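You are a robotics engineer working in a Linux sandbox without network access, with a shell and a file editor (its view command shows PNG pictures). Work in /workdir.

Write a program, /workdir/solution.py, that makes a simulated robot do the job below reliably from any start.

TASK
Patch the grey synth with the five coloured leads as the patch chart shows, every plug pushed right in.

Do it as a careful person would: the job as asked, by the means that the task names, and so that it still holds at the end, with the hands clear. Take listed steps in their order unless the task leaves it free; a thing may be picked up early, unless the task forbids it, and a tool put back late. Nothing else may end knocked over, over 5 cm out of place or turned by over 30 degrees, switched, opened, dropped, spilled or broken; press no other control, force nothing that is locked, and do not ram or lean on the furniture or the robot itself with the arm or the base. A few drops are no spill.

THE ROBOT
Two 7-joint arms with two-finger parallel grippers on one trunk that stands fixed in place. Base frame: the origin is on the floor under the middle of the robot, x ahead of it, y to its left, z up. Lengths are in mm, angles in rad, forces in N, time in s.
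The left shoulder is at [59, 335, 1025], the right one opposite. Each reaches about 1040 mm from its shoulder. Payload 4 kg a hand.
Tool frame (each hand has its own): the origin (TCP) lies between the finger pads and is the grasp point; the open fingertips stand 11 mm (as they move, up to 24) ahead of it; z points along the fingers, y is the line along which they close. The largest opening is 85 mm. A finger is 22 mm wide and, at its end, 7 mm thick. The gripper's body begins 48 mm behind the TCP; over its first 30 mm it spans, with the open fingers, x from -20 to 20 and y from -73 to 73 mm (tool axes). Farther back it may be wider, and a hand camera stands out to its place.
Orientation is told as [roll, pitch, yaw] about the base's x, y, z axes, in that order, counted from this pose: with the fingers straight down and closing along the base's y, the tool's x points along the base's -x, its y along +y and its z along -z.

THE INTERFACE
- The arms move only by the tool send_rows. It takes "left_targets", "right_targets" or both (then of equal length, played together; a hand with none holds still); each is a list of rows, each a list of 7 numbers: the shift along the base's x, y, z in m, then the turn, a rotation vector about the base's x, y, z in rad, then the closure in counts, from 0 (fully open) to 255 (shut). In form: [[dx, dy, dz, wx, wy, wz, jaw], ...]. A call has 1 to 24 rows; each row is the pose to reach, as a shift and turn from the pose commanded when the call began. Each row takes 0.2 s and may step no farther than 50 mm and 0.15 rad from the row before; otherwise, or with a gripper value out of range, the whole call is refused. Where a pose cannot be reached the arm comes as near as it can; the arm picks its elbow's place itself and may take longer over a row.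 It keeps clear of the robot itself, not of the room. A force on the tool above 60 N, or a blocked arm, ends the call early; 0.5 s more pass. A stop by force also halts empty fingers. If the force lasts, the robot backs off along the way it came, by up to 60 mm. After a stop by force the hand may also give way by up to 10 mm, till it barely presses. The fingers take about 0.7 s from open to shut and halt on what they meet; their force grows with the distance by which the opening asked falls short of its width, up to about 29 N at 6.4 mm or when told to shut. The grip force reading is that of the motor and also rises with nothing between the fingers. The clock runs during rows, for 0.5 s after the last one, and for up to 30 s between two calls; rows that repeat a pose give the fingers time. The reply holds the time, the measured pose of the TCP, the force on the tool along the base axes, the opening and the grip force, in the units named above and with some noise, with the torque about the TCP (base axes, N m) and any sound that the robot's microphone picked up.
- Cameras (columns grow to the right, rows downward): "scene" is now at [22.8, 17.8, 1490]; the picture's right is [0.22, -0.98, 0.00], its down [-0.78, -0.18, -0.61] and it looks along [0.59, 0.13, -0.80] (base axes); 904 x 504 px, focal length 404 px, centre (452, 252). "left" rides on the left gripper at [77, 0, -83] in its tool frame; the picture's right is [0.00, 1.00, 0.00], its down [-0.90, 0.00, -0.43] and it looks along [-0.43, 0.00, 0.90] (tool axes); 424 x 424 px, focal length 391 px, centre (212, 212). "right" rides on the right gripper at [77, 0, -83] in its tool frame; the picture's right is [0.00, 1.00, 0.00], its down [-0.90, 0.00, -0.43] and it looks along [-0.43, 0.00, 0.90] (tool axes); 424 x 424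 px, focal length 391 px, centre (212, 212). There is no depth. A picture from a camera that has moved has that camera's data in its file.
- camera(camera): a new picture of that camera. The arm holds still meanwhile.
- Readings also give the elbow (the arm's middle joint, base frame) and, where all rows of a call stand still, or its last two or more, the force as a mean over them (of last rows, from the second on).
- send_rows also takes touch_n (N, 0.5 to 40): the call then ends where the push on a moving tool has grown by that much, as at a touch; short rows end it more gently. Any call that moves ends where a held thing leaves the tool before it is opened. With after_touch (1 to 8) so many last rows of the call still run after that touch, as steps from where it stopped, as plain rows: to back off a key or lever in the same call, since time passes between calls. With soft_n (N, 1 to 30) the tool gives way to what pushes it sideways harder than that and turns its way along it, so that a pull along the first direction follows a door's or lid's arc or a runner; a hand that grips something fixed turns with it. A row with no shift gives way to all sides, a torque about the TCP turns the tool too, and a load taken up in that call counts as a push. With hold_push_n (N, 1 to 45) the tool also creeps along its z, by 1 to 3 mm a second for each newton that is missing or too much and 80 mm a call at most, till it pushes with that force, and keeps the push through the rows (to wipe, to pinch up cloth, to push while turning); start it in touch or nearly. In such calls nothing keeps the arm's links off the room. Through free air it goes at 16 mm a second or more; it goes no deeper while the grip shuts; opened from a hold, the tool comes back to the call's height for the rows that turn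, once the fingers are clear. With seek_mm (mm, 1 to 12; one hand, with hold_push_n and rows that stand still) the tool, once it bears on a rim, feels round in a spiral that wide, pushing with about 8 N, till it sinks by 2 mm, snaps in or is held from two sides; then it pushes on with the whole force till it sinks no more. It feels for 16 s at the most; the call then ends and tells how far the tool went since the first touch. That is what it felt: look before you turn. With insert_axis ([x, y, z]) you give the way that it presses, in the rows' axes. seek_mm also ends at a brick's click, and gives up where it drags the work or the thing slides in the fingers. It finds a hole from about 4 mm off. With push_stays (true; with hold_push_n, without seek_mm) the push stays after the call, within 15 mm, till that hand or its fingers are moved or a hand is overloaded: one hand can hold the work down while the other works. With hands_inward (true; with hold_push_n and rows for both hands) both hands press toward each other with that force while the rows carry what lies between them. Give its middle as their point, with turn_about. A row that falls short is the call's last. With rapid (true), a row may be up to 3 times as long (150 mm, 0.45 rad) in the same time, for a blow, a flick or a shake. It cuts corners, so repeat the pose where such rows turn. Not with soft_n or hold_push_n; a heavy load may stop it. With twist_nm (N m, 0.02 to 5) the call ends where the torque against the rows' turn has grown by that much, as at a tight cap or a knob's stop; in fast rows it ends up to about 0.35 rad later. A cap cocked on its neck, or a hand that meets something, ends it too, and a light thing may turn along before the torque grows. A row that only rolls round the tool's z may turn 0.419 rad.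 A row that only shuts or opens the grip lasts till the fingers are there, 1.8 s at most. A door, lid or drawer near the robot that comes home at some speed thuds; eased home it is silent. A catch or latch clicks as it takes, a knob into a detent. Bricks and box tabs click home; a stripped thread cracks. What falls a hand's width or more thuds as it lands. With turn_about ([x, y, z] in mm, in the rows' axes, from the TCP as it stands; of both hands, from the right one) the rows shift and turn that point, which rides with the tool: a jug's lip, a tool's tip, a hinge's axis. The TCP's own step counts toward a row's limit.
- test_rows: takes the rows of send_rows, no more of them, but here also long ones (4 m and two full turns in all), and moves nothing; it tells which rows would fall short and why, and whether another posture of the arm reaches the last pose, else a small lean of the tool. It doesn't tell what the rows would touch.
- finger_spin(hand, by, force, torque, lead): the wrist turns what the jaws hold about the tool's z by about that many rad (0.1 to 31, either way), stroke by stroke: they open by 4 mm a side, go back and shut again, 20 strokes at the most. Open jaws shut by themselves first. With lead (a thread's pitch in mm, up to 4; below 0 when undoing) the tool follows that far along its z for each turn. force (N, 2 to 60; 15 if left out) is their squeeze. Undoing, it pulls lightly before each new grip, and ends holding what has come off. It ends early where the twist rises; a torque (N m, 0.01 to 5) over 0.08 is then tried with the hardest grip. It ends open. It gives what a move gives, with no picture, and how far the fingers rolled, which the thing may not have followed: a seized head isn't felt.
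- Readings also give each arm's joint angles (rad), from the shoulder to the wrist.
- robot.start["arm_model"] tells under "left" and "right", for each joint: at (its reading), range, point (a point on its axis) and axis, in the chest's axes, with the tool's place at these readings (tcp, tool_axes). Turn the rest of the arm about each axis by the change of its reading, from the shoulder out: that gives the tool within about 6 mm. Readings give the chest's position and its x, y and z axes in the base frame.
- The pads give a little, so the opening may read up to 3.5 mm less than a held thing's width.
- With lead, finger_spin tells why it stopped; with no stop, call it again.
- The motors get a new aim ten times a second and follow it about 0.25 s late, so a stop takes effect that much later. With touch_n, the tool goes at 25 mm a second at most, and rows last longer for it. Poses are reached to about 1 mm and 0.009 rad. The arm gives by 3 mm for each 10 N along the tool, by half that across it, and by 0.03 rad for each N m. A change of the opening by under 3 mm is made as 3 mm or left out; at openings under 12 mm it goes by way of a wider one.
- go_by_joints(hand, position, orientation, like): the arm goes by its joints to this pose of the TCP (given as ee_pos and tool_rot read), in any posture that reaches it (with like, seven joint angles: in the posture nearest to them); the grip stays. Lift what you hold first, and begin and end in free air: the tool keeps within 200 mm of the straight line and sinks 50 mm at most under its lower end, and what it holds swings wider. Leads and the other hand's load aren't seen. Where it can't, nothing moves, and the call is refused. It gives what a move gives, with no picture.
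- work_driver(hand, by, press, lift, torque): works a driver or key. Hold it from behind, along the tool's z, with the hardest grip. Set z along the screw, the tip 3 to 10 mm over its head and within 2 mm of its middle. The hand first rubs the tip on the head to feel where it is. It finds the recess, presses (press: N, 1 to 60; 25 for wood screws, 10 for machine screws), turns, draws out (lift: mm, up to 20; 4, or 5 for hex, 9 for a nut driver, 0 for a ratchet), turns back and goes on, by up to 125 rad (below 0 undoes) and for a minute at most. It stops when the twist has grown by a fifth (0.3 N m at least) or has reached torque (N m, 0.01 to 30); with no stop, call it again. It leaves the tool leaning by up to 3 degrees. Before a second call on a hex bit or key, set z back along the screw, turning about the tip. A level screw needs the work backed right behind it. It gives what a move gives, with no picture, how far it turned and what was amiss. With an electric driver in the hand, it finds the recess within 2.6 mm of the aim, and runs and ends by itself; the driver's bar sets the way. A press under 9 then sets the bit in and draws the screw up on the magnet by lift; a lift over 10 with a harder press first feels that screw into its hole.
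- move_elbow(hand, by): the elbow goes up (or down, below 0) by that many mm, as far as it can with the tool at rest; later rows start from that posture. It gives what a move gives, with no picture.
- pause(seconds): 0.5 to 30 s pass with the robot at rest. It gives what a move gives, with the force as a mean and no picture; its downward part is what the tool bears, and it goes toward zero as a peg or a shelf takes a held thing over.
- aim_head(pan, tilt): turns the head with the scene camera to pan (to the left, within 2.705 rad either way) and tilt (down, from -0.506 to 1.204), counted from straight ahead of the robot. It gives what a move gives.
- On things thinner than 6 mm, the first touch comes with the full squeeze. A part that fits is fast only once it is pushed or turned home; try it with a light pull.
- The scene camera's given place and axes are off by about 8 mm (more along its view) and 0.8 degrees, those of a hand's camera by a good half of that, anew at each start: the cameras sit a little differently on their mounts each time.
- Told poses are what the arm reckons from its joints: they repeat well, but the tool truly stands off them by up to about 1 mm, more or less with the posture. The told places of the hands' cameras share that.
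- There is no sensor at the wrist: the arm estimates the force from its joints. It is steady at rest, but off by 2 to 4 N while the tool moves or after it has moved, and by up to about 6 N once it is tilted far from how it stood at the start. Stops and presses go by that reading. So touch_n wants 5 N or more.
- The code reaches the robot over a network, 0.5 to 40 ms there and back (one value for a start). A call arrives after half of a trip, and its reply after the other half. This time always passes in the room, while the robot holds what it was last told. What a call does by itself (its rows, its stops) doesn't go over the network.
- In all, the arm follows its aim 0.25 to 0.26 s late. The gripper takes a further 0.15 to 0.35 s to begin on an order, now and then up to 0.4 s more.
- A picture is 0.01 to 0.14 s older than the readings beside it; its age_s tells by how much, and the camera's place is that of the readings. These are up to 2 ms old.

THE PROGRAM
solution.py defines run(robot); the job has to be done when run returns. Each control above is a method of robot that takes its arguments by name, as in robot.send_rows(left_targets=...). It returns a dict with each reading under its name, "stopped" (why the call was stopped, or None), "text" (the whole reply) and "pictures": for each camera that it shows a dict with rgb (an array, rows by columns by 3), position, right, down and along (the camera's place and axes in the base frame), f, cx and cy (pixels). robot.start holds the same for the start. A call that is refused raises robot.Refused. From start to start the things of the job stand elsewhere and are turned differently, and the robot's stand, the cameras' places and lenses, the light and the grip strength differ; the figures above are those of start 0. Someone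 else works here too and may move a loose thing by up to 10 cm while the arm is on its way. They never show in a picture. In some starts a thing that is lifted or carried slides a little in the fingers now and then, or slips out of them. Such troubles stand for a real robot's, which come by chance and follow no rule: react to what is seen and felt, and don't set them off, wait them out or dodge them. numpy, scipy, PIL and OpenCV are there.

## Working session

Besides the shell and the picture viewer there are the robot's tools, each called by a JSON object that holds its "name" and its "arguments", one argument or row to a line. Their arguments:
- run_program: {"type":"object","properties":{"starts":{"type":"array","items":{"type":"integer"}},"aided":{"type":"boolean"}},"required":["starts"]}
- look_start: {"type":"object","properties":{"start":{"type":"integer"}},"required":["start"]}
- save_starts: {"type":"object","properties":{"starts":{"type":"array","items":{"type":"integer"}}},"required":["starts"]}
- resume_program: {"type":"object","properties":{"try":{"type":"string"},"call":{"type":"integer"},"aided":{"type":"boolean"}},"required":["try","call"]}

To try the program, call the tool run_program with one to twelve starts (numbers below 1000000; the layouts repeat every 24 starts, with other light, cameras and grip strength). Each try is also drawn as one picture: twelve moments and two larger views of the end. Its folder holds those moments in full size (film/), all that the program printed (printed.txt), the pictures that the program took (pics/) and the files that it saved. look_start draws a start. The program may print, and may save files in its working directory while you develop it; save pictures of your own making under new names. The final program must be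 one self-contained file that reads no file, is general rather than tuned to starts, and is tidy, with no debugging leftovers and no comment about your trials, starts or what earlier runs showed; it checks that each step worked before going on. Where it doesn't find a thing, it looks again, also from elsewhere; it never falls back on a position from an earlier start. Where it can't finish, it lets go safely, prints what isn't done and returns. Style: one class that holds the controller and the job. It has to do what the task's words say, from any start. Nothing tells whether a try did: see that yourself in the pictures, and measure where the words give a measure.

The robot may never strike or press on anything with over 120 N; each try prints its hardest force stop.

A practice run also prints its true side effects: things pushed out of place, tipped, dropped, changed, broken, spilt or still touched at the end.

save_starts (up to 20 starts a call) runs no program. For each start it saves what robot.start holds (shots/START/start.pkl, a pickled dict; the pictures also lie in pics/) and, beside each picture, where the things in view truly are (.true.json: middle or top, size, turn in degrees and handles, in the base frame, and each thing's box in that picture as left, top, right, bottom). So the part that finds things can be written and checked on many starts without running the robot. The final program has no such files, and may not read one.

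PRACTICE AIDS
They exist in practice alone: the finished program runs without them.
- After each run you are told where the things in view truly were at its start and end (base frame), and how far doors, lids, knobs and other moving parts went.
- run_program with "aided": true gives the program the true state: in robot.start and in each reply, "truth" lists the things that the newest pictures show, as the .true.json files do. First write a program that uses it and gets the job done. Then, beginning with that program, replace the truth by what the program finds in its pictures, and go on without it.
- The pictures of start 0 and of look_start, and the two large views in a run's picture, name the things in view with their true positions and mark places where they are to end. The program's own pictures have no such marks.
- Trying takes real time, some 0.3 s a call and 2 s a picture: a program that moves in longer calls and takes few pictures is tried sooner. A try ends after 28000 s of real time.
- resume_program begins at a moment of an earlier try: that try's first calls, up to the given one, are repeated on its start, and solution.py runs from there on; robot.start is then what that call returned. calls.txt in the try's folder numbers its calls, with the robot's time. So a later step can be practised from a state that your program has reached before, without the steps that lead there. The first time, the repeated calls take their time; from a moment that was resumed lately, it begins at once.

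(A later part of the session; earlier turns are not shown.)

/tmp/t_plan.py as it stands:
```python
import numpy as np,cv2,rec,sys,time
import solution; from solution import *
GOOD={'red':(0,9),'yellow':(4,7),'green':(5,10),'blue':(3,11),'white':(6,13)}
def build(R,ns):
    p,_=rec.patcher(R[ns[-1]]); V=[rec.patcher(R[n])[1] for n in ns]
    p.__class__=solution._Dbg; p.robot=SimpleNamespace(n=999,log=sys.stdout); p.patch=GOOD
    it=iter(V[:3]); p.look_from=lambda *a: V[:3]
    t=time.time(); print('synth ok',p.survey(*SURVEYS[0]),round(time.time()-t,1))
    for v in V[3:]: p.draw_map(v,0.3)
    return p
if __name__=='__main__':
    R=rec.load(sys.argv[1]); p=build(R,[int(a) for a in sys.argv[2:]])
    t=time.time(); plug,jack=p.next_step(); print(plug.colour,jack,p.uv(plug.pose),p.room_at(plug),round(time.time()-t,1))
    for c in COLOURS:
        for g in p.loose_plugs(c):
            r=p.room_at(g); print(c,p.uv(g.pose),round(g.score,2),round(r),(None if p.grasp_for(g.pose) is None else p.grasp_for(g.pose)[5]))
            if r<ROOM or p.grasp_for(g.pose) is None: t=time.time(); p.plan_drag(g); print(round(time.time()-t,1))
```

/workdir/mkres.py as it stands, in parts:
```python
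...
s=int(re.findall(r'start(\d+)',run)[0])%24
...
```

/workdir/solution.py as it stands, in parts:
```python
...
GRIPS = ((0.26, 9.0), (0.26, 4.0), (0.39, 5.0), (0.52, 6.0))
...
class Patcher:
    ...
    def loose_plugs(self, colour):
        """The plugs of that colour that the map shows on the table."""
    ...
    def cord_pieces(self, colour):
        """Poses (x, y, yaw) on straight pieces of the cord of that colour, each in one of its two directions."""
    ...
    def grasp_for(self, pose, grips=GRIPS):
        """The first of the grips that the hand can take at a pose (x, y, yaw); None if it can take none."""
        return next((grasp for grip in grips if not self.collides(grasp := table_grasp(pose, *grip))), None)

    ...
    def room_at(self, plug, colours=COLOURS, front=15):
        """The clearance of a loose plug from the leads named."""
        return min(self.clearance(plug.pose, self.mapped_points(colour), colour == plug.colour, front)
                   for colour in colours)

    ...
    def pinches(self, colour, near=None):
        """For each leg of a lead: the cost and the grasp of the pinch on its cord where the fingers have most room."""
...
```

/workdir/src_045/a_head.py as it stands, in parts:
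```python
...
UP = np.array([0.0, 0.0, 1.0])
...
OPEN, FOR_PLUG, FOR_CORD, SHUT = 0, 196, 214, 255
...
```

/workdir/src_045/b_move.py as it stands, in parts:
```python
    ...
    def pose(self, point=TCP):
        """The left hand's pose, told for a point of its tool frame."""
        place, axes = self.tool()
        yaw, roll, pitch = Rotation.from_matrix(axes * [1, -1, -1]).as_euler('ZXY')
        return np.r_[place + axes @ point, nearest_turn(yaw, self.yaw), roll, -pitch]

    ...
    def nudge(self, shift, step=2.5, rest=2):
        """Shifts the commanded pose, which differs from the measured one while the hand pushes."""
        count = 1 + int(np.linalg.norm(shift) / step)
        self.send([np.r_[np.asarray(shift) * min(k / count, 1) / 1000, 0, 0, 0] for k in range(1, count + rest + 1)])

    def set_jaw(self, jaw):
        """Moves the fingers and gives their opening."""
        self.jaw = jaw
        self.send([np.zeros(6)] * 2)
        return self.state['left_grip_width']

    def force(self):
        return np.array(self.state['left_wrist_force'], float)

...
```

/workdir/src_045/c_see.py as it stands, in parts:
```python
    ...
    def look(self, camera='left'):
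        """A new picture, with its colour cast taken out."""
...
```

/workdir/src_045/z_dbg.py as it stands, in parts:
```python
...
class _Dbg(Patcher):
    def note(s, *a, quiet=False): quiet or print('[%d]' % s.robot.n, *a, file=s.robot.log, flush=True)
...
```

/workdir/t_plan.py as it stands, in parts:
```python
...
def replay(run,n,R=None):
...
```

```bash
cd /workdir && cat src/c_see.py; cat t_plan.py; cat seg.sh un.sh mk.sh
```

```text
    # ------------------------------------------------------------------ pictures

    def look(self, camera='left'):
        """A new picture, with its colour cast taken out."""
        picture = self.robot.camera(camera=camera)['pictures'][camera]
        rgb = np.asarray(picture['rgb'], np.float32)
        grey = rgb.mean(2)
        neutral = (grey > 40) & (grey < 235) & (np.ptp(rgb, axis=2) < 0.25 * grey)
        if neutral.sum() > 500:
            rgb = rgb / np.median(rgb[neutral] / grey[neutral][:, None], 0)
        return SimpleNamespace(
            rgb=cv2.GaussianBlur(rgb, (0, 0), 0.6), on_hand=camera == 'left', tool=self.tool(),
            place=np.array(picture['position'], float), f=picture['f'],
            axes=np.array([picture['right'], picture['down'], picture['along']], float).T,
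            centre=np.array([picture['cx'], picture['cy']]) - 0.5)

    def look_from(self, *stations, then=()):
        """Pictures with the hand's camera at each station (x, y, z, yaw, tilt), ready for the poses to follow."""
        self.jaw, views = OPEN, []
        for station in stations:
            self.fly(camera_pose(*station), *then)
            views.append(self.look())
        return views

    def project(self, view, points):
        """The pixels (column, row) at which a view shows points."""
        seen = (points - view.place) @ view.axes
        if view.on_hand:
            seen = (seen - self.mount[:3]) @ Rotation.from_rotvec(self.mount[3:]).as_matrix()
        return view.centre + view.f * seen[..., :2] / np.maximum(seen[..., 2:], 1)

    # ------------------------------------------------------------------ the synth

    def at(self, places):
        """Base coordinates of places (u, d, h)."""
        x, y, yaw = self.panel
        return [x, y, TABLE] + np.asarray(places, float) @ [ahead(yaw - np.pi / 2), -ahead(yaw), UP]

    def local(self, points):
        """The places (u, d, h) of points in base coordinates."""
        x, y, yaw = self.panel
        return (np.asarray(points, float) - [x, y, TABLE]) @ np.transpose([ahead(yaw - np.pi / 2), -ahead(yaw), UP])

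    def best_pose(self, view, parts, poses):
        """The pose (x, y, yaw) at which a model fits a view best, refined from the best of those given; its score.

        Each part is a set of points (ahead, left, height), an image and the weight of its mean at these points.
        """
        for size in (1, 0.5, 0.25, 0):
            scores = np.concatenate([
                sum(weight * sample(image, self.project(view, placed(points + TABLE * UP, some))).mean(1)
                    for points, image, weight in parts)
                for some in batches(poses)])
            best = poses[np.argsort(-scores)[:300]]
            poses = np.unique((best[:, None] + size * grid(*[span(1, 1)] * 3) * [4, 2, 0.024]).reshape(-1, 3), axis=0)
        return best[0], scores.max()

    def match_synth(self, view, poses):
        """Fits the synth to a view: a bluish box with brown cheeks, a pale band and two rows of dark jacks."""
        red, green, blue = cv2.split(view.rgb)
        warm, light = (red - blue) / (red + blue + 20), np.log((green + 5) / (np.median(green) + 5))
        brown = np.clip(warm / 0.2, 0, 1) * np.clip((red - green) / (red + green + 20) / 0.08, 0, 1)
        bluish = np.clip(-warm / 0.06, -1, 1)
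        cheeks = np.r_[grid(np.linspace(5, 90, 7), (-153, 153), [100]), grid([-1], (-153, 153), np.linspace(10, 90, 7))]
        beside = np.r_[grid((15, 45, 80), (-140, 140), [97]), grid([0], (-140, 140), (20, 50, 80))]
        along = span(135, 45)
        upper, lower = np.r_[grid((8, 88), along, [97]), grid([0], along, [64])], grid([0], along, (12, 52))
        jacks = JACKS[:, [1, 0, 2]] * [1, -1, 1]
        return self.best_pose(view, (
            (cheeks, brown, 1), (beside, brown, -0.7), (upper, bluish, 0.4), (lower, bluish, -0.4),
            (jacks, light, -1.5), (np.r_[jacks + [0, 14, 0], jacks - [0, 14, 0]], light, 1.5)), poses)

    def read_chart(self, view):
        """Which jacks the chart's drawing of the panel joins by each colour; None if it doesn't read clearly."""
        def drawn(places):
            down = CHART_SCALE * (JACKS[0, 2] - places[:, 2])
            return np.c_[-down * np.sin(CHART_LEAN), -CHART_SCALE * places[:, 0],
                         CHART_HEIGHT - down * np.cos(CHART_LEAN)]
        fits, _, saturation = tints(view.rgb)
        grey = view.rgb.mean(2)
        light = grey / cv2.medianBlur(np.clip(grey, 1, 255).astype(np.uint8), 41)
        marked = np.maximum.reduce([*fits.values(), np.clip(2.2 - 2.5 * light, 0, 1)])
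        bluish = np.clip((view.rgb[..., 2] - view.rgb[..., 0]) / (grey + 10) / 0.15, 0, 1) * (1 - marked)
        dots = np.concatenate([JACKS + [u, 0, h] for u, h in ((0, 0), (3, 0), (-3, 0), (0, 3), (0, -3))])
        band, paper = grid((-138, -104, 124, 138), [0], (68, 82)), grid((-138, -124, 104, 140), [0], (30, 44))
        parts = ((drawn(dots), marked, 1), (drawn(JACKS + [19, 0, 0]), marked, -0.5),
                 (drawn(band), bluish, 0.4), (drawn(paper), bluish, -0.4))
        pose, score = self.best_pose(view, parts, grid(range(780, 1060, 8), range(-100, 480, 6), span(0.42, 0.06)))
        pixels = self.project(view, placed(drawn(dots) + TABLE * UP, pose)[0])
        fits['white'] = np.clip(2.5 * light - 1.6, 0, 1) * (saturation < 0.2)
        patch = {}
        for colour, fit in fits.items():
            rows = sample(fit, pixels).reshape(-1, 2, len(JACKS) // 2).mean(0)
            second, first = np.sort(rows)[:, -2:].T
            if score < 0.7 or (first < 0.4).any() or (second > first / 2).any():
                return None
            patch[colour] = (int(rows[0].argmax()), int(rows[1].argmax()) + len(JACKS) // 2)
        self.chart = pose
        return patch if len(set(sum(patch.values(), ()))) == 2 * len(patch) else None

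    def find_patch(self, overview):
        """Reads the chart until two pictures agree."""
        self.chart = self.panel + [220, 0, 0]
        readings = [self.read_chart(overview)]
        for aside, back in ((0, 330), (-70, 340), (70, 340), (-140, 360), (140, 360), (0, 300)):
            station = (self.chart[0] - back, min(self.chart[1] + aside, self.wall - 120), TABLE + 430, 0, 1.05)
            patch = self.read_chart(*self.look_from(station))
            if patch and patch in readings:
                return patch
            readings.append(patch)
        raise RuntimeError('the chart could not be read')

    def find_edges(self, view):
        """The x of the bright table's front edge and the y of its left one, where the wall is."""
        def darkest_step(xs, ys, axis, inward):
            points = grid(xs, ys, [TABLE]).reshape(len(xs), len(ys), 3)
            inside, outside = (sample(light, self.project(view, points + way * np.array(inward))) for way in (1, -1))
            return np.median(inside - outside, 1 - axis).argmax()
        light = np.log(view.rgb.mean(2) + 5)
        xs, ys = np.arange(250, self.panel[0] - 150, 2), np.arange(self.panel[1] + 200, 700, 2)
        front = xs[darkest_step(xs, self.panel[1] + span(220, 10), 0, (7, 0, 0))]
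        return np.array([front, ys[darkest_step(front + np.arange(20, 400, 10), ys, 1, (0, -7, 0))]])

    def plugs_shown(self, view):
        """The filled jacks where a view shows the plug; white is too like the panel to be told."""
        fits, barrel = tints(view.rgb)[0], grid([0], (6, 14, 22), [0])
        return {jack for jack, colour in self.filled.items() if colour in fits
                and sample(fits[colour], self.project(view, self.at(JACKS[jack] + barrel))).mean() > 0.6}

    def sight_jacks(self, view, reach=4):
        """The pixel of each empty jack that shows within reach of where it is expected."""
        across, step = span(7 + reach, 0.25), 0.25
        patch = grid(across, [0], across)
        ring = np.clip((np.hypot(*np.meshgrid(span(7, step), span(7, step))) - 5.5) / 0.8 + 0.5, 0, 1)
        grey, found = view.rgb.mean(2), {}
        for jack in set(range(len(JACKS))) - self.plugs_shown(view):
            pixels = self.project(view, self.at(JACKS[jack] + patch))
            if pixels.min() < 0 or pixels.max() > len(grey) - 1:
                continue
            fit = cv2.matchTemplate(sample(grey, pixels).reshape(len(across), -1), ring.astype(np.float32),
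                                    cv2.TM_CCOEFF_NORMED)
            best = np.unravel_index(fit.argmax(), fit.shape)
            if fit.max() > 0.7 and 0 < min(best) and max(best) < len(fit) - 1:
                u, h = np.array(ndimage.center_of_mass(np.maximum(fit - fit.max() + 0.04, 0))) * step - reach
                found[jack] = self.project(view, self.at(JACKS[jack] + [u, 0, h]))
        return found

    def fit_panel(self, views, reach, doubts):
        """Fits the panel's pose and the camera's seat, which are unsure by the doubts, to the jacks in some views.

        Gives by how many pixels each sighted jack then misses.
        """
        def misses(change):
            self.panel, self.mount = np.split(before + change * doubts, [3])
            jacks = self.at(JACKS)
            return np.concatenate([self.project(view, jacks[jack]) - pixel for view, jack, pixel in sighted] + [change])
        before = np.r_[self.panel, self.mount]
        sighted = [(view, *sighting) for view in views for sighting in self.sight_jacks(view, reach).items()]
        fit = least_squares(misses, np.zeros(len(doubts)), loss='soft_l1')
        return np.hypot(*misses(fit.x)[:-len(doubts)].reshape(-1, 2).T)

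    def follow_panel(self, *views):
        """Takes up small shifts of the synth. Tells whether its jacks and plugs are still about where they were."""
        self.note('', setattr(self, 'p0', self.panel), quiet=True)
        self.fit_panel(views, 7, SHIFTED)
        misses = self.fit_panel(views, 7, SHIFTED)
        self.note('   follow', (self.panel - self.p0) * [1, 1, 100], misses)
        plugs = sum(len(self.plugs_shown(view)) for view in views)
        return len(misses) + plugs > len(views) and np.mean(np.r_[misses, 0] < 2.5) > 0.6

    def panel_station(self, u, yaw):
        """A station from which the hand's camera sees a part of the panel as squarely as the arm allows."""
        stations = [(*self.at([u, d, 215]), yaw, tilt) for d, tilt in ((110, 0.78), (90, 0.67), (70, 0.55))]
        return next((station for station in stations if self.reaches(camera_pose(*station))), stations[-1])

    def measure_panel(self):
        """From a rough pose of the synth, measures its jacks with the hand's camera. Tells whether they showed."""
        enough = (len(JACKS) - len(self.filled)) / 3
        views = self.look_from((*self.at([0, 180, 420]), self.panel[2], 0.78))
        self.panel, score = self.match_synth(views[0], self.panel + grid(span(64, 8), span(56, 4), span(0.16, 0.04)))
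        self.note('far', self.panel, round(score, 2), len(self.sight_jacks(views[0], 6)))
        if len(self.fit_panel(views, 6, SHIFTED)) < enough:
            return False
        views += self.look_from(*[self.panel_station(u, self.panel[2] / 2 + turn)
                                  for u, turn in ((-70, 0), (0, -0.5), (0, 0.5), (70, 0))])
        self.fit_panel(views, 9, UNKNOWN)
        misses = self.fit_panel(views, 5, UNKNOWN)
        self.note('near', self.panel, self.mount, len(misses), np.percentile(np.r_[misses, 0], [50, 90, 100]))
        return (misses < 1.5).sum() > enough * len(views)

    def find_panel(self):
        """Finds the synth with the head camera, trying each likely place with the hand's. Gives the head's view."""
        for pan, hand_y in ((0.25, PARKED[1]), (0.05, PARKED[1]), (0.4, -100)):
            self.fly(np.r_[PARKED[0], hand_y, PARKED[2:]])
            self.state = self.robot.aim_head(pan=pan, tilt=0.85)
            overview, untried = self.look('scene'), grid(range(480, 880, 10), range(-200, 520, 5), span(0.7, 0.07))
            for _ in range(2):
                rough, score = self.match_synth(overview, untried)
                self.note('head', rough, round(score, 2))
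                if score < 0.5:
                    break
                self.panel, untried = rough, untried[np.linalg.norm(untried[:, :2] - rough[:2], axis=1) > 60]
                self.edge, self.wall = corner = self.find_edges(overview)
                if self.measure_panel():
                    self.edge, self.wall = corner + (self.panel - rough)[:2]
                    return overview
        raise RuntimeError('the synth was not found')

    def stands_out(self, view, jack):
        """How far the outline of the plug in a jack shows out from where it is when right in; zero if it is hidden."""
        middle, forward, step, reach = self.at(JACKS[jack] + [0, BARREL_FRONT, 0]), ahead(self.panel[2]), 0.25, 12
        side = np.cross(forward, middle - view.place)
        slant = (middle - view.place) @ forward / np.linalg.norm(side)
        along, across = np.meshgrid(span(26, step), span(9, step), indexing='ij')
        rim = slant * np.sqrt(np.maximum(PLUG_RADIUS ** 2 - across ** 2, 0))
        outline = (rim > 0) & (along < BARREL_FRONT + rim) & ((along > BARREL_BACK - rim) | (np.abs(across) < 3))
        places = grid(span(26 + reach, step), span(13, step)).reshape(-1, len(span(13, step)), 2)
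        pixels = self.project(view, middle + places @ [forward, unit(side)])
        fits = {colour: sample(fit, pixels) for colour, fit in tints(view.rgb)[0].items()}
        light = np.log(sample(view.rgb.mean(2), pixels) + 5)
        own = fits.pop(self.filled[jack], (light - np.percentile(light, 35, 1, keepdims=True)) / 0.25)
        patch = np.where(np.max([*fits.values()], 0) > 0.5, 0.6, np.clip(own, 0.5, 0.7))
        fit = cv2.matchTemplate(np.float32(patch), np.float32(outline), cv2.TM_CCOEFF_NORMED).max(1)
        return reach - step * fit.argmax() if fit.max() > 0.6 else 0.0
# replays the last survey before each plan of a run and prints what the present planner would do
import sys,re,pickle,numpy as np,rec,solution
from solution import *
def replay(run,n,R=None):
    R=R or rec.load(run); ns=[k for k in R if k<=n][-3:]
    p,_=rec.patcher(R[ns[-1]]); p.note=lambda *a,**k:None
    s=int(re.findall(r'start(\d+)',run)[0])%24
    p.robot.start=dict(p.robot.start,arm_model=pickle.load(open(f'shots/{s}/start.pkl','rb'))['arm_model'])
    p.patch={'red':(0,9),'yellow':(4,7),'green':(5,10),'blue':(3,11),'white':(6,13)}
    views=[rec.patcher(R[k])[1] for k in ns]
    p.look_from=lambda *a,**k:views
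    p.survey(0)
    return p
def plans(run):
    log=open(f'runs/{run}/log.txt').read()
    return [int(m) for m in re.findall(r'\[(\d+)\] loose',log)]
if __name__=='__main__':
    run=sys.argv[1]; R=rec.load(run)
    for n in plans(run):
        p=replay(run,n,R)
        if len(p.filled)%2: continue
        left=[c for c in COLOURS if p.empty_jacks(c)]; order=[]
        out=[]; p.note=lambda *a,**k:out.append(a)
        step=p.plan(left)
        print(n,len(p.filled),step[:2],out)
# usage: seg.sh RUN_startN from to
awk -v a=$2 -v b=$3 '{ if (match($0,/\[[0-9]+\]/)) n=substr($0,RSTART+1,RLENGTH-2)+0; if (n>=a && n<=b) print }' runs/$1/log.txt | grep -v -E "plan cost|posture|took" | cut -c1-${4:-210}
# usage: un.sh RUN : the unusual events of a batch
for d in runs/$1_*; do echo "## $d probes $(grep -c ' probe ' $d/log.txt)"; grep -E "\] +elbow .* -> [0-9]|ROCK CUT|REFUSED|NOT ARR|stalled|stopped|leant|again|Trace|unsettled|heard|no jacks|lay$|\] end" $d/log.txt | grep -v -E "^\[[1-6]\] " | cut -c1-150; done
cd /workdir
python3 - "$1" <<'PY'
import glob,re,sys
final=sys.argv[1]=='final'
parts=[open(f).read().strip('\n') for f in sorted(glob.glob('src/[a-y]_*.py'))]
s='\n\n'.join(parts)+'\n'
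if final: s=re.sub(r'(?m)^ *self\.note\(.*\n','',s)
else: s+=open('src/z_dbg.py').read()
open('solution.py','w').write(s)
PY
python3 -m pyflakes solution.py 2>/dev/null; python3 -c "import solution"
```

```bash
cd /workdir && sh seg.sh 045_start264020 0 340 200 | grep -v -E " push | probe |follow|down " ; ls runs/045_start264020/*.png | head -40
```

```text
[1]    elbow 5 -> -24 2
   [6] JOINTS OFF [-1.   -0.02 -0.93  1.63 -0.02  1.52  0.08] [ 0.23 -0.    0.23  0.01 -0.   -0.01 -0.01]
[9] head [712.   155.     0.01] 1.95
[11] far [709.   155.5    0.04] 2.39 14
[21] near [710.16 157.33   0.03] [ 0.41  1.54  1.14  0.01 -0.01  0.  ] 43 [0.19 0.47 0.6 ]
[23] panel [710.16 157.33   0.03] [ 0.41  1.54  1.14  0.01 -0.01  0.  ] wall 489 edge 396 {'red': (0, 9), 'yellow': (4, 7), 'green': (5, 10), 'blue': (3, 11), 'white': (6, 13)}
[30] loose R(-58, 58, 18) R(-98, 68, 16) Y(94, 187, 36) Y(127, 162, 38) G(-218, 97, -21) G(-179, 112, -20) B(210, 58, 15) B(169, 69, 14) W(28, 82, -38) W(-5, 52, -33)
[30] == white 13 (-5, 52, -33) room 37 landing [-11. 135. 360.]
[33] close [((29, 82, -38), 0.99, 40), ((-5, 52, -33), 1.0, 38)] 1
[40] shut 12.0
[70] loose R(46, 179, 127) R(51, 192, 126) Y(94, 187, 37) Y(133, 171, 39) G(-218, 98, -21) G(-179, 112, -20) B(209, 57, 15) B(169, 68, 15) W(9, 129, 98)
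[70] == white 6 (9, 129, 98) room 51 landing None
[72] close [((9, 129, 99), 1.0, 51)] 1
[79] shut 12.0
[105] loose R(105, 60, -24) R(63, 188, 161) Y(94, 187, 36) Y(128, 166, 39) G(-218, 97, -21) G(-179, 111, -20) B(209, 58, 15) B(169, 69, 14)
[105] == green 5 (-179, 111, -20) room 38 landing [-127.  105.  360.]
[108] close [((-179, 111, -20), 0.99, 37), ((-218, 97, -20), 0.99, 35)] 1
[115] shut 12.0
[143] loose R(47, 185, 150) R(63, 189, 161) Y(93, 187, 36) Y(128, 165, 39) G(-105, 185, 105) B(209, 58, 15) B(169, 69, 14)
[143] == green 10 (-105, 185, 105) room 100 landing None
[145] close [((-105, 185, 105), 0.99, 100)] 1
[152] shut 12.0
[179] loose R(63, 189, 162) R(47, 185, 149) Y(94, 188, 37) Y(128, 165, 39) B(209, 58, 15) B(169, 68, 14)
[179] == blue 11 (169, 68, 14) room 35 landing [-147.  105.  360.]
[181] close [((169, 68, 14), 1.0, 35), ((209, 58, 15), 0.99, 37)] 1
[188] shut 12.0
[196]    elbow -54 -> -59 1
[220] loose R(47, 185, 148) R(63, 189, 161) Y(93, 187, 36) Y(128, 165, 39) B(-108, 188, 92)
[220] == blue 3 (-108, 188, 92) room 100 landing None
[222] close [((-108, 189, 94), 0.99, 100)] 1
[229] shut 12.0
[254] loose R(47, 186, 148) R(63, 189, 161) Y(93, 187, 36) Y(128, 166, 39)
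[254] == yellow 4 (128, 166, 39) room 34 landing [-165.  105.  360.]
[257] close [((93, 188, 37), 0.99, 11), ((128, 166, 39), 0.99, 35)] 1
[264] shut 12.0
[293] loose R(63, 188, 162) R(46, 185, 149) Y(-132, 190, 100)
[293] == yellow 7 (-132, 190, 100) room 100 landing None
[295] close [((-131, 190, 100), 0.98, 100)] 1
[302] shut 12.0
[328] loose R(63, 189, 162) R(47, 185, 149)
[328] == red lay
[334]    MISPREDICTED [ 0.11  0.05  0.31  2.16 -0.27  0.44  0.41] [-0.45  0.07 -0.28  2.14 -0.16  0.43  0.3 ]
[335] loose R(63, 188, 162) R(47, 184, 150)
[335] == red lay
runs/045_start264020/film.png
runs/045_start264020/map030.png
runs/045_start264020/map070.png
runs/045_start264020/map105.png
runs/045_start264020/map143.png
runs/045_start264020/map179.png
runs/045_start264020/map220.png
runs/045_start264020/map254.png
runs/045_start264020/map293.png
runs/045_start264020/map328.png
runs/045_start264020/map335.png
runs/045_start264020/map342.png
runs/045_start264020/map350.png
runs/045_start264020/map357.png
runs/045_start264020/map364.png
runs/045_start264020/map371.png
runs/045_start264020/map379.png
runs/045_start264020/map386.png
runs/045_start264020/map393.png
runs/045_start264020/map400.png
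runs/045_start264020/map408.png
runs/045_start264020/map415.png
runs/045_start264020/map422.png
runs/045_start264020/map429.png
runs/045_start264020/map437.png
runs/045_start264020/map444.png
runs/045_start264020/map450.png
runs/045_start264020/map456.png
runs/045_start264020/map464.png
runs/045_start264020/map471.png
runs/045_start264020/map477.png
runs/045_start264020/map484.png
runs/045_start264020/map492.png
runs/045_start264020/map499.png
runs/045_start264020/map506.png
runs/045_start264020/map513.png
runs/045_start264020/map521.png
runs/045_start264020/map528.png
runs/045_start264020/map535.png
runs/045_start264020/map541.png
```

```bash
cd /workdir && cat mp.py rec.py mkres.py
```

```text
import cv2,numpy as np,sys,re
ims=[]
for a in sys.argv[2:]:
    run,n=a.split(':'); im=cv2.imread(f'runs/{run[:3]}_start{run[4:]}/map{int(n):03d}.png')[150:600,130:830]
    cv2.putText(im,a,(3,16),0,0.6,(255,255,0),1); im[-1]=im[:,-1]=128; ims.append(cv2.resize(im,None,fx=0.7,fy=0.7,interpolation=cv2.INTER_AREA))
c=int(sys.argv[1]); ims+=[ims[0]*0]*(-len(ims)%c)
cv2.imwrite('v/a.png',np.vstack([np.hstack(ims[i:i+c]) for i in range(0,len(ims),c)]))
import pickle,glob,cv2,numpy as np,sys,os
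from types import SimpleNamespace
def load(run):
    d=glob.glob(f'/workdir/runs/{run}*')[0] if not os.path.isdir(f'/workdir/runs/{run}') else f'/workdir/runs/{run}'
    R=pickle.load(open(d+'/rec.pkl','rb')); F=[f for f in sorted(glob.glob(d+'/pics/*.png'),key=lambda f:int(os.path.basename(f).split('_')[0])) if not os.path.basename(f).startswith('000_')]
    for r,f in zip(R,F[-len(R):]): r['file']=f
    return {r['n']:r for r in R}
def patcher(r):
    import solution
    pic=dict(r['pic'],rgb=cv2.imread(r['file'])[...,::-1])
    p=solution.Patcher(SimpleNamespace(start=r['state'],camera=lambda camera:{'pictures':{camera:pic}}))
    p.panel,p.mount,p.filled=r['panel'],r['mount'],dict(r['filled'])
    p.wall,p.edge=r.get('wall') or 480,r.get('edge') or 395
    return p,p.look(r['cam'])
if __name__=='__main__':
    R=load(sys.argv[1])
    if len(sys.argv)==2: print(list(R)); sys.exit()
    cols,sc=int(sys.argv[2]),float(sys.argv[3]); ims=[]
    for n in map(int,sys.argv[4:]):
        n=max(k for k in R if k<=n); im=cv2.resize(cv2.imread(R[n]['file']),None,fx=sc,fy=sc,interpolation=cv2.INTER_AREA if sc<1 else cv2.INTER_CUBIC)
        im=np.clip(im*1.25,0,255).astype(np.uint8)
        cv2.putText(im,str(n),(4,14),0,0.5,(0,255,255),1); ims.append(im)
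    H=max(i.shape[0] for i in ims); W=max(i.shape[1] for i in ims); m=np.zeros(((len(ims)+cols-1)//cols*H,cols*W,3),np.uint8)
    for k,i in enumerate(ims): m[k//cols*H:k//cols*H+i.shape[0],k%cols*W:k%cols*W+i.shape[1]]=i
    cv2.imwrite('/workdir/v/a.png',m)
# usage: mkres.py RUN_startN call body.py  -> solution.py = debug build + experiment
import sys,pickle,subprocess,re
run,call,body=sys.argv[1],int(sys.argv[2]),open(sys.argv[3]).read()
subprocess.run('sh mk.sh',shell=True)
R=[r for r in pickle.load(open(f'runs/{run}/rec.pkl','rb')) if r['n']<=call][-1]
s=int(re.findall(r'start(\d+)',run)[0])%24
M=pickle.load(open(f'shots/{s}/start.pkl','rb'))['arm_model']
open('solution.py','a').write(f'''

class _Exp(_Dbg):
    def patch_all(s):
        s.robot.start = dict(s.robot.start, arm_model={dict(left=M['left'])!r})
        s.panel, s.mount, s.filled, s.wall, s.edge = np.array({list(map(float,R['panel']))}), np.array({list(map(float,R['mount']))}), {dict(R['filled'])!r}, {float(R['wall'])}, {float(R['edge'])}
        s.patch = {{'red':(0,9),'yellow':(4,7),'green':(5,10),'blue':(3,11),'white':(6,13)}}; s.chart = 0
'''+''.join('        '+l+'\n' for l in body.splitlines())+'''
    def run(s): s.patch_all()
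_Dbg = _Exp
''')
```

```bash
cd /workdir && python3 mp.py 2 045_264020:30 045_264020:70 045_264020:105 045_264020:328 && cp v/a.png v/b.png && python3 rec.py 045_start264020 3 1.0 324 326 328
```

```text
(no output)
```

View /workdir/v/b.png

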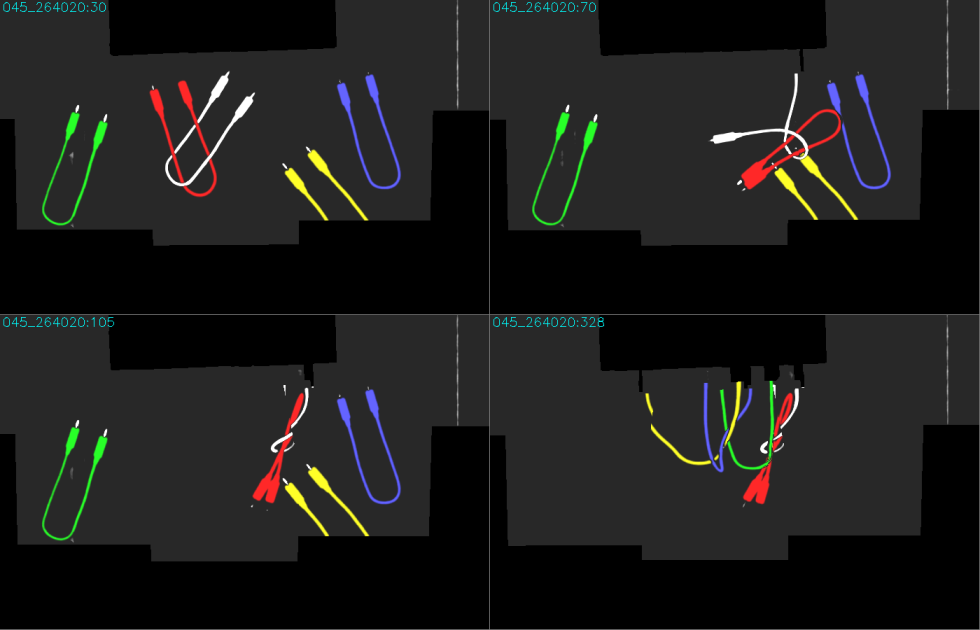

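View /workdir/v/a.png

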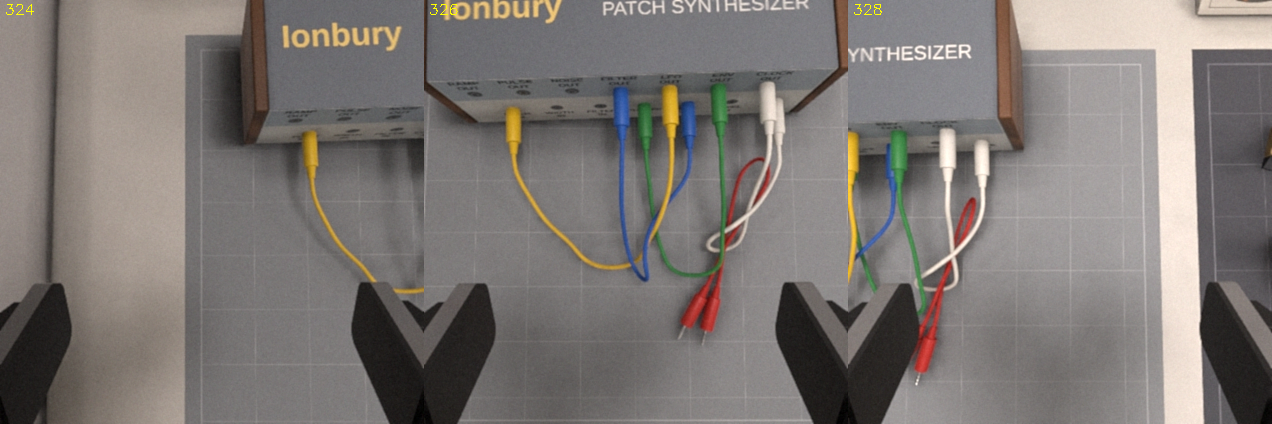

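```bash
cd /workdir && python3 rec.py 045_start264020 2 1.6 33 328 && cat > t_a.py <<'E'
import t_plan,numpy as np
from solution import *
p=t_plan.replay('045_start264020',328)
for pl in p.loose_plugs('red'):
    print(pl.pose,p.room_at(pl),[p.grasp_for(pl.pose,[g]) is not None for g in GRIPS])
print(p.pinches('red'))
print(len(p.cord_pieces('red')), p.cord_pieces('red'))
E
python3 t_a.py
```

```text
[524.    88.     2.86] 9.76245765096195 [True, True, True, True]
[527.   104.25   2.63] 9.62231389888261 [True, True, True, True]
[]
17 [array([643.  ,  51.  ,  -0.31]), array([621.  ,  67.  ,  -0.21]), array([645.  ,  59.  ,  -0.31]), array([555.  ,  79.  ,  -0.21]), array([651.  ,  49.  ,  -0.21]), array([633.  ,  63.  ,  -0.31]), array([599.  ,  65.  ,  -0.63]), array([655.  ,  55.  ,  -0.42]), array([593.  ,  69.  ,  -0.52]), array([563.  ,  77.  ,  -0.31]), array([549.  ,  93.  ,  -0.63]), array([659. ,  47. ,  -0.1]), array([545. ,  81. ,  -0.1]), array([635.  ,  55.  ,  -0.52]), array([613.  ,  69.  ,  -0.21]), array([559.  ,  85.  ,  -0.84]), array([543.  ,  97.  ,  -0.73])]
```

View /workdir/v/a.png

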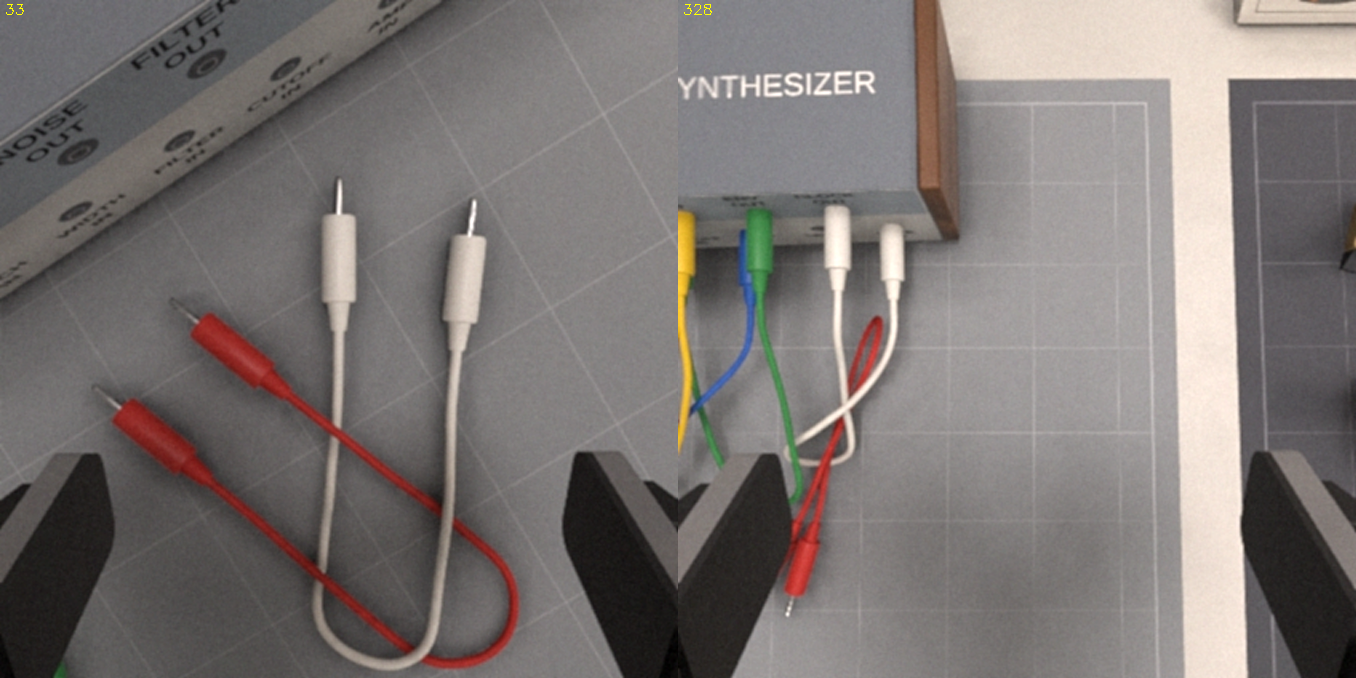

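```bash
cd /workdir && sh seg.sh 045_start264001 20 560 220 | grep -v -E " push | probe |follow|down |close|shut" ; ls runs/045_start264001/ | tr '\n' ' '
```

```text
[23] near [679.18  99.96  -0.16] [ 0.16 -0.54 -7.74  0.   -0.   -0.01] 46 [0.09 0.21 0.26]
[25] panel [679.18  99.96  -0.16] [ 0.16 -0.54 -7.74  0.   -0.   -0.01] wall 492 edge 389 {'red': (0, 9), 'yellow': (4, 7), 'green': (5, 10), 'blue': (3, 11), 'white': (6, 13)}
[32] loose R(-143, 103, 0) R(-101, 103, 0) Y(64, 91, 11) Y(105, 82, 12) G(-256, 25, 14) G(-297, 35, 14) B(243, 68, 5) B(201, 71, 5) W(23, 93, -20) W(-16, 78, -21)
[32] == blue 3 (243, 68, 5) room 37 landing [214.  75. 360.]
[46]    elbow -57 -> -57 1
[70] loose R(-101, 102, 0) R(-143, 103, 0) Y(105, 81, 12) Y(64, 90, 12) G(-256, 24, 13) G(-297, 35, 14) B(172, 168, -85) W(-17, 78, -19) W(25, 87, -19)
[70] == blue 11 (172, 168, -85) room 34 landing None
[100] loose R(-143, 103, 0) R(-101, 103, 0) Y(65, 91, 12) Y(105, 82, 13) G(-256, 25, 14) G(-297, 35, 14) W(-17, 78, -19) W(24, 92, -20)
[100] == green 10 (-256, 25, 14) room 37 landing [218. 105. 360.]
[141] loose R(-101, 102, 0) R(-143, 103, 0) Y(65, 91, 12) Y(105, 82, 12) G(175, 187, -91) W(-16, 78, -21) W(17, 111, 159)
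[141] == green 5 (175, 187, -91) room 33 landing None
[176] loose R(-143, 103, 0) R(-101, 103, 0) Y(105, 82, 12) Y(65, 92, 9) W(-17, 79, -20) W(19, 103, -19)
[176] == yellow 7 (105, 82, 12) room 21 landing [ 74. 135. 360.]
[214] loose R(-143, 103, 0) R(-102, 102, -1) Y(48, 210, -96) W(-17, 78, -19) W(18, 103, -20)
[214] == yellow 4 (48, 210, -96) room 51 landing None
[247] loose R(-143, 103, 0) R(-101, 103, 0) W(-17, 78, -19)
[247] == red 9 (-143, 103, 0) room 34 landing [-222.  105.  360.]
[286] loose R(-179, 189, 95) W(-17, 79, -20) W(20, 105, -24)
[286] == red 0 (-179, 189, 95) room 100 landing None
[321] loose W(-17, 78, -20) W(-24, 98, 159)
[321] == white 13 (-24, 98, 159) room 15 landing [-70. 105. 360.]
[330] loose W(-17, 78, -20) W(-25, 99, 159)
[330] == white 13 (-25, 99, 159) room 16 landing [-70. 105. 360.]
[338] loose W(-17, 79, -20)
[338] == white lay
[341] pinch at (-31, 117, -21) (-31, 117, -21) 0.0
[349] tow 2.3 [-31. 117.] [-31. 117.] [-35. 126.] [-229.  171.]
   [352] stopped in row 5 (left hand): the force on the tool changed by as much as was asked; the commanded pose now li []
[352]    NOT ARRIVED [548.16 353.89 772.3   -0.52   0.     0.  ] [561.9  202.4  775.2   -0.52   0.     0.01] [ 0.31  0.8   0.1   1.6  -0.11  0.73  0.36] [349.9, 242.9, 1317.0]
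[352]    stalled [ 1.6 -2.3  2.3] 2.3
[355]    NOT ARRIVED [564.22 200.96 920.    -0.52   0.     0.01] [560.9  200.6  908.9   -0.52  -0.     0.01] [ 0.31  0.6   0.11  1.48 -0.08  1.05  0.33] [289.1, 261.9, 1370.9]
[357]    NOT ARRIVED [595.8  302.17 989.71   0.     0.     0.52] [594.2  305.5  999.6    0.     0.     0.52] [ 0.28  0.27  0.27  1.84 -0.1   0.52  0.04] [172.0, 304.0, 1430.1]
[363] no jacks seen
[374] head [619.   138.5   -0.07] 1.79
   [375]  ['the left upper arm leant on something, up to 24 N']
[377] far [613.   142.    -0.07] 2.11 6
[386] near [612.5  140.23  -0.06] [ 0.36 -0.29 -7.93  0.   -0.   -0.01] 16 [0.15 0.28 0.51]
[394] inspect b3:-0.2 b11:0.2 g10:0.2 g5:0.0 y7:0.8 y4:0.2 r9:0.2 r0:-0.2
[401] loose W(32, 42, -12) W(-47, 52, 4)
[401] == white lay
[404] pinch at (-38, 160, 10) (-35, 174, 16) 0.0
[412] tow 2.7 [-35. 174.] [-35. 174.] [-34. 184.] [-255.  204.]
[421]    MISPREDICTED [ 0.6   0.14 -0.02  2.06  0.56  0.58 -1.03] [ 0.96  0.13  0.39  2.07  0.45  0.55 -0.92]
[425] loose W(-201, 101, -16) W(-103, 148, -50)
[425] == white 6 (-201, 101, -16) room 90 landing [239.  45. 360.]
[464]    MISPREDICTED [ 0.14  0.09  0.18  2.11 -0.08  0.42  0.1 ] [-0.22  0.1  -0.22  2.1   0.04  0.42 -0.02]
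[465] loose W(252, 117, -67)
[465] == white 13 (252, 117, -67) room 100 landing None
[501] inspect b3:1.8 b11:1.2 g10:1.8 g5:0.0 y7:0.8 y4:1.5 r9:1.5 r0:0.0 w6:0.0 w13:0.0
   [504] stopped in row 3 (left hand): the force on the tool changed by as much as was asked; the commanded pose now li []
[504]    NOT ARRIVED [624.78 148.63 803.1   -0.07   0.     0.26] [624.96 148.62 833.69  -0.06   0.     0.26] [-0.05  0.75 -0.69  1.65 -2.31 -0.78  2.19] [345.0, 351.0, 1334.0]
[504]    stalled [ 0.  -2.9  1. ] 19.9
[519] head [593.   109.5    0.21] 1.59
[522] far [586.   112.     0.21] 1.87 4
[533] near [586.04 111.98   0.21] [-0.59 -1.28 -7.62  0.   -0.   -0.01] 11 [0.08 0.17 0.28]
[540] inspect b3:-0.2 b11:0.0 g10:0.2 g5:-0.2 y7:0.8 y4:0.0 r9:0.2 r0:0.2 w6:-0.2 w13:0.2
[543] end 1112.3 real 1003 elbow -82 10
calls.txt film film.png log.txt map032.png map070.png map100.png map141.png map176.png map214.png map247.png map286.png map321.png map330.png map338.png map401.png map425.png map465.png pics printed.txt rec.pkl solution.py 
```

```bash
cd /workdir && python3 mp.py 2 045_264001:247 045_264001:321 045_264001:338 045_264001:401 && cp v/a.png v/b.png && python3 rec.py 045_start264001 4 0.8 319 323 341 358 360 362 404 497 499 501 ; sed -n '338,378p;498,522p' runs/045_start264001/calls.txt | cut -c1-200
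```

```text
338 698.4 s camera
339 704.7 s go_by_joints
340 706.0 s send_rows
341 706.0 s camera
342 708.1 s send_rows
343 710.6 s send_rows
344 711.6 s send_rows
345 712.5 s send_rows
346 714.2 s send_rows
347 715.3 s send_rows
348 716.6 s send_rows
349 717.5 s send_rows
350 718.7 s send_rows
351 719.6 s send_rows
352 722.6 s send_rows
353 724.8 s send_rows
354 725.7 s send_rows
355 727.8 s send_rows
356 728.9 s send_rows
357 731.7 s send_rows
358 731.7 s camera
359 733.8 s send_rows
360 733.8 s camera
361 735.8 s go_by_joints
362 737.1 s send_rows
363 737.1 s camera
364 742.4 s go_by_joints
365 743.7 s send_rows
366 743.7 s camera
367 745.5 s send_rows
368 745.5 s camera
369 747.2 s send_rows
370 747.2 s camera
371 754.9 s go_by_joints
372 756.2 s send_rows
373 757.2 s aim_head
374 757.3 s camera
375 772.4 s go_by_joints
376 773.7 s send_rows
377 773.7 s camera
378 776.6 s send_rows
498 1019.3 s camera
499 1021.4 s go_by_joints
500 1022.7 s send_rows
501 1022.7 s camera
502 1026.5 s send_rows
503 1028.0 s send_rows
504 1029.7 s send_rows
505 1031.2 s send_rows
506 1032.3 s send_rows
507 1038.5 s go_by_joints
508 1039.8 s send_rows
509 1039.8 s camera
510 1042.0 s go_by_joints
511 1043.3 s send_rows
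512 1043.3 s camera
513 1045.3 s go_by_joints
514 1046.7 s send_rows
515 1046.7 s camera
516 1055.5 s go_by_joints
517 1056.8 s send_rows
518 1057.8 s aim_head
519 1057.8 s camera
520 1073.4 s go_by_joints
521 1074.7 s send_rows
522 1074.7 s camera
```

View /workdir/v/b.png

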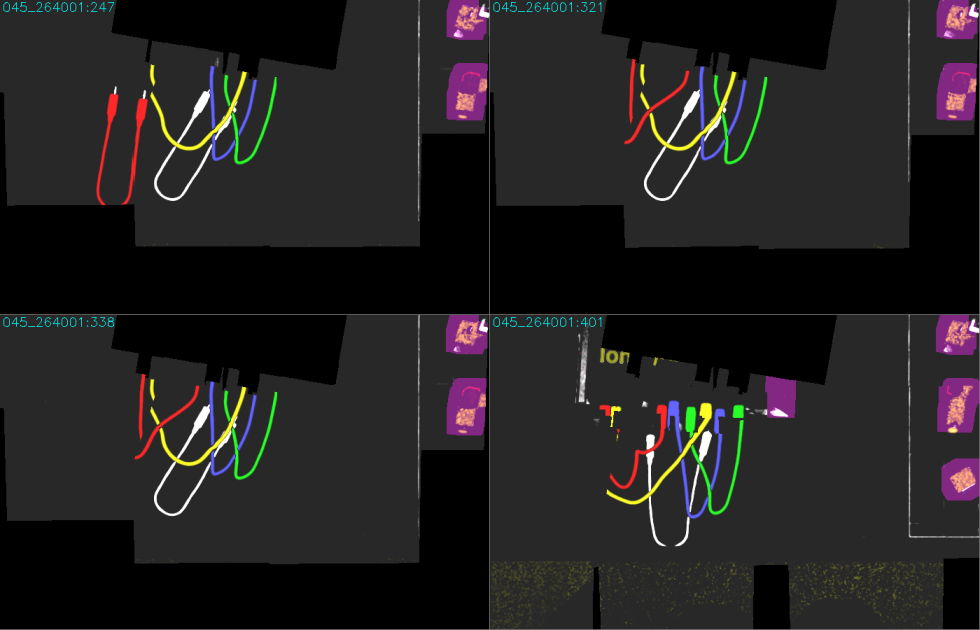

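View /workdir/v/a.png

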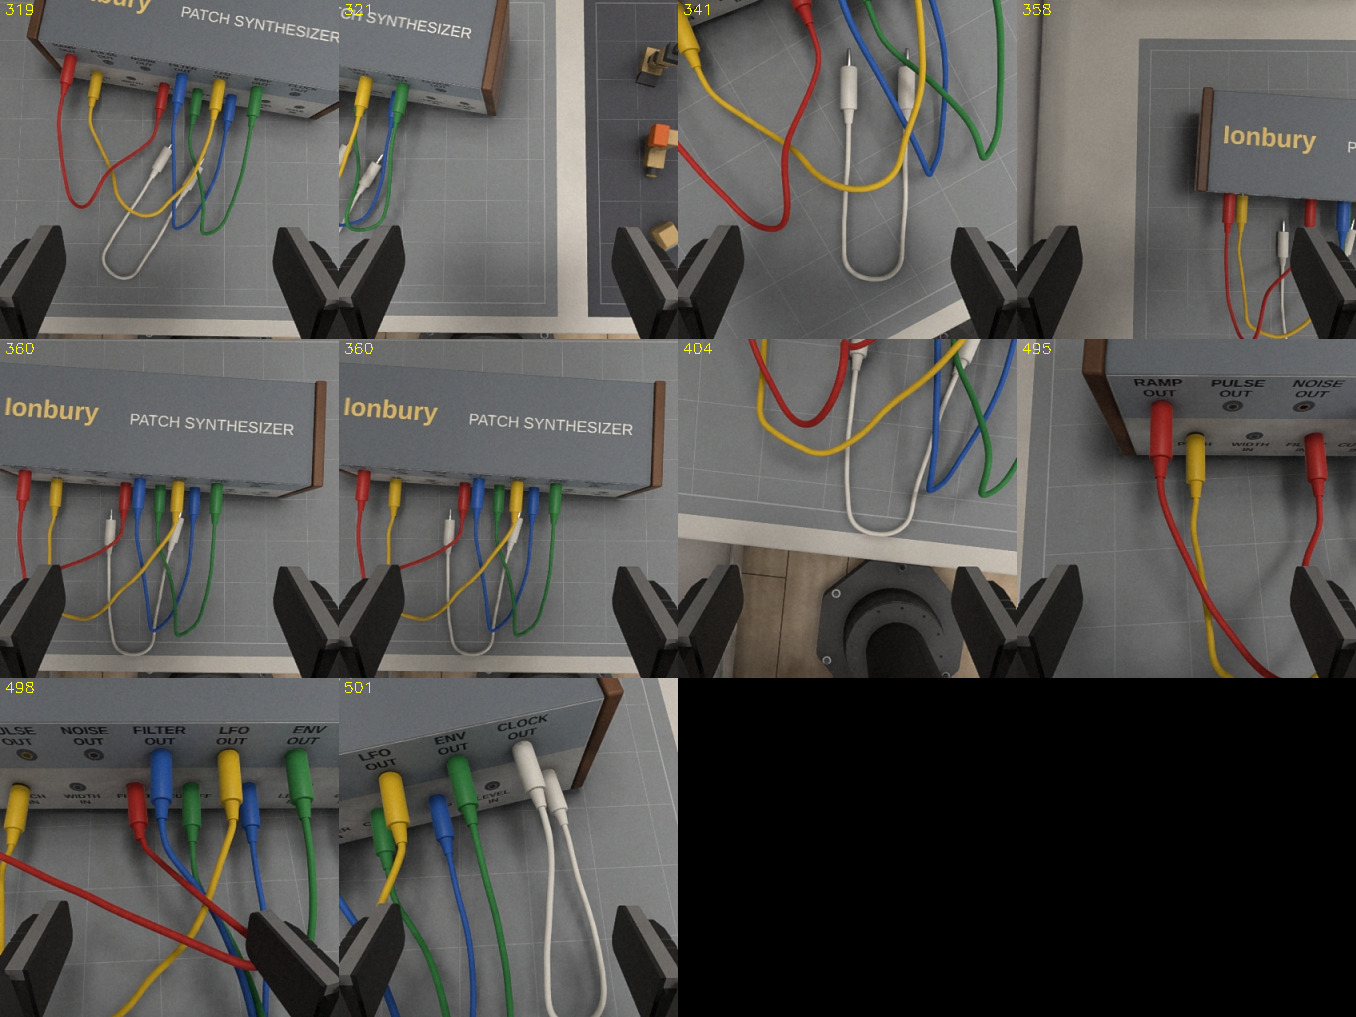

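```bash
cd /workdir && cat > body.py <<'E'
s.jaw = SHUT; s.yaw = -0.52
s.state = s.robot.aim_head(pan=0.3, tilt=0.9)
s.look('scene'); s.look()
s.set_jaw(FOR_PLUG); s.set_jaw(FOR_PLUG)
for k in range(7):
    s.nudge(20 * UP, step=10); s.note('up', s.pose(), s.force())
    if k % 2 == 0: s.look('scene'); s.look()
E
python3 mkres.py 045_start264001 352 body.py
```

```text
(no output)
```

{"name": "resume_program", "arguments": {
  "try": "045_start264001",
  "call": 352
}}

```text
start 264001: the program ran to its end; ended at 738 s after 20 calls; force stops 0; side effects: none; picture: runs/046_start264001/film.png
truly, at the start (base frame, mm): green patch lead middle [603.0, 371.0, 733.0]; green plug middle [693.0, 398.0, 736.0], turned -85.0 degrees; green plug middle [696.0, 357.0, 736.0], turned -85.0 degrees; red patch lead middle [508.0, 251.0, 733.0]; red plug middle [602.0, 258.0, 736.0], turned -99.0 degrees; red plug middle [595.0, 217.0, 736.0], turned -99.0 degrees; white patch lead middle [515.0, 157.0, 733.0]; white plug middle [605.0, 129.0, 736.0], turned -120.0 degrees; white plug middle [584.0, 93.0, 736.0], turned -120.0 degrees; yellow patch lead middle [488.0, 26.0, 733.0]; yellow plug middle [579.0, 51.0, 736.0], turned -87.0 degrees; yellow plug middle [581.0, 9.0, 736.0], turned -87.0 degrees; blue patch lead middle [483.0, -102.0, 733.0]; blue plug middle [576.0, -87.0, 736.0], turned -94.0 degrees; blue plug middle [573.0, -129.0, 736.0], turned -94.0 degrees; model head middle [511.0, -255.0, 740.0], turned -60.0 degrees
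truly, at the end (base frame, mm): green patch lead middle [532.0, 66.0, 783.0]; green plug middle [619.0, 42.0, 802.0], turned 89.0 degrees; green plug middle [620.0, 99.0, 767.0], turned -90.0 degrees; red patch lead middle [544.0, 197.0, 798.0]; red plug middle [620.0, 137.0, 767.0], turned -91.0 degrees; red plug middle [621.0, 232.0, 802.0], turned 89.0 degrees; white patch lead middle [507.0, 175.0, 733.0]; white plug middle [602.0, 189.0, 736.0], turned -102.0 degrees; white plug middle [580.0, 97.0, 736.0], turned -128.0 degrees; yellow patch lead middle [536.0, 160.0, 789.0]; yellow plug middle [619.0, 80.0, 802.0], turned 89.0 degrees; yellow plug middle [619.0, 213.0, 767.0], turned -90.0 degrees; blue patch lead middle [531.0, 88.0, 772.0]; blue plug middle [619.0, 61.0, 767.0], turned 89.0 degrees; blue plug middle [620.0, 118.0, 802.0], turned -91.0 degrees; patch synth middle [681.0, 108.0, 780.0], turned -90.0 degrees
filled 8 time 737.7 attempts 0
```

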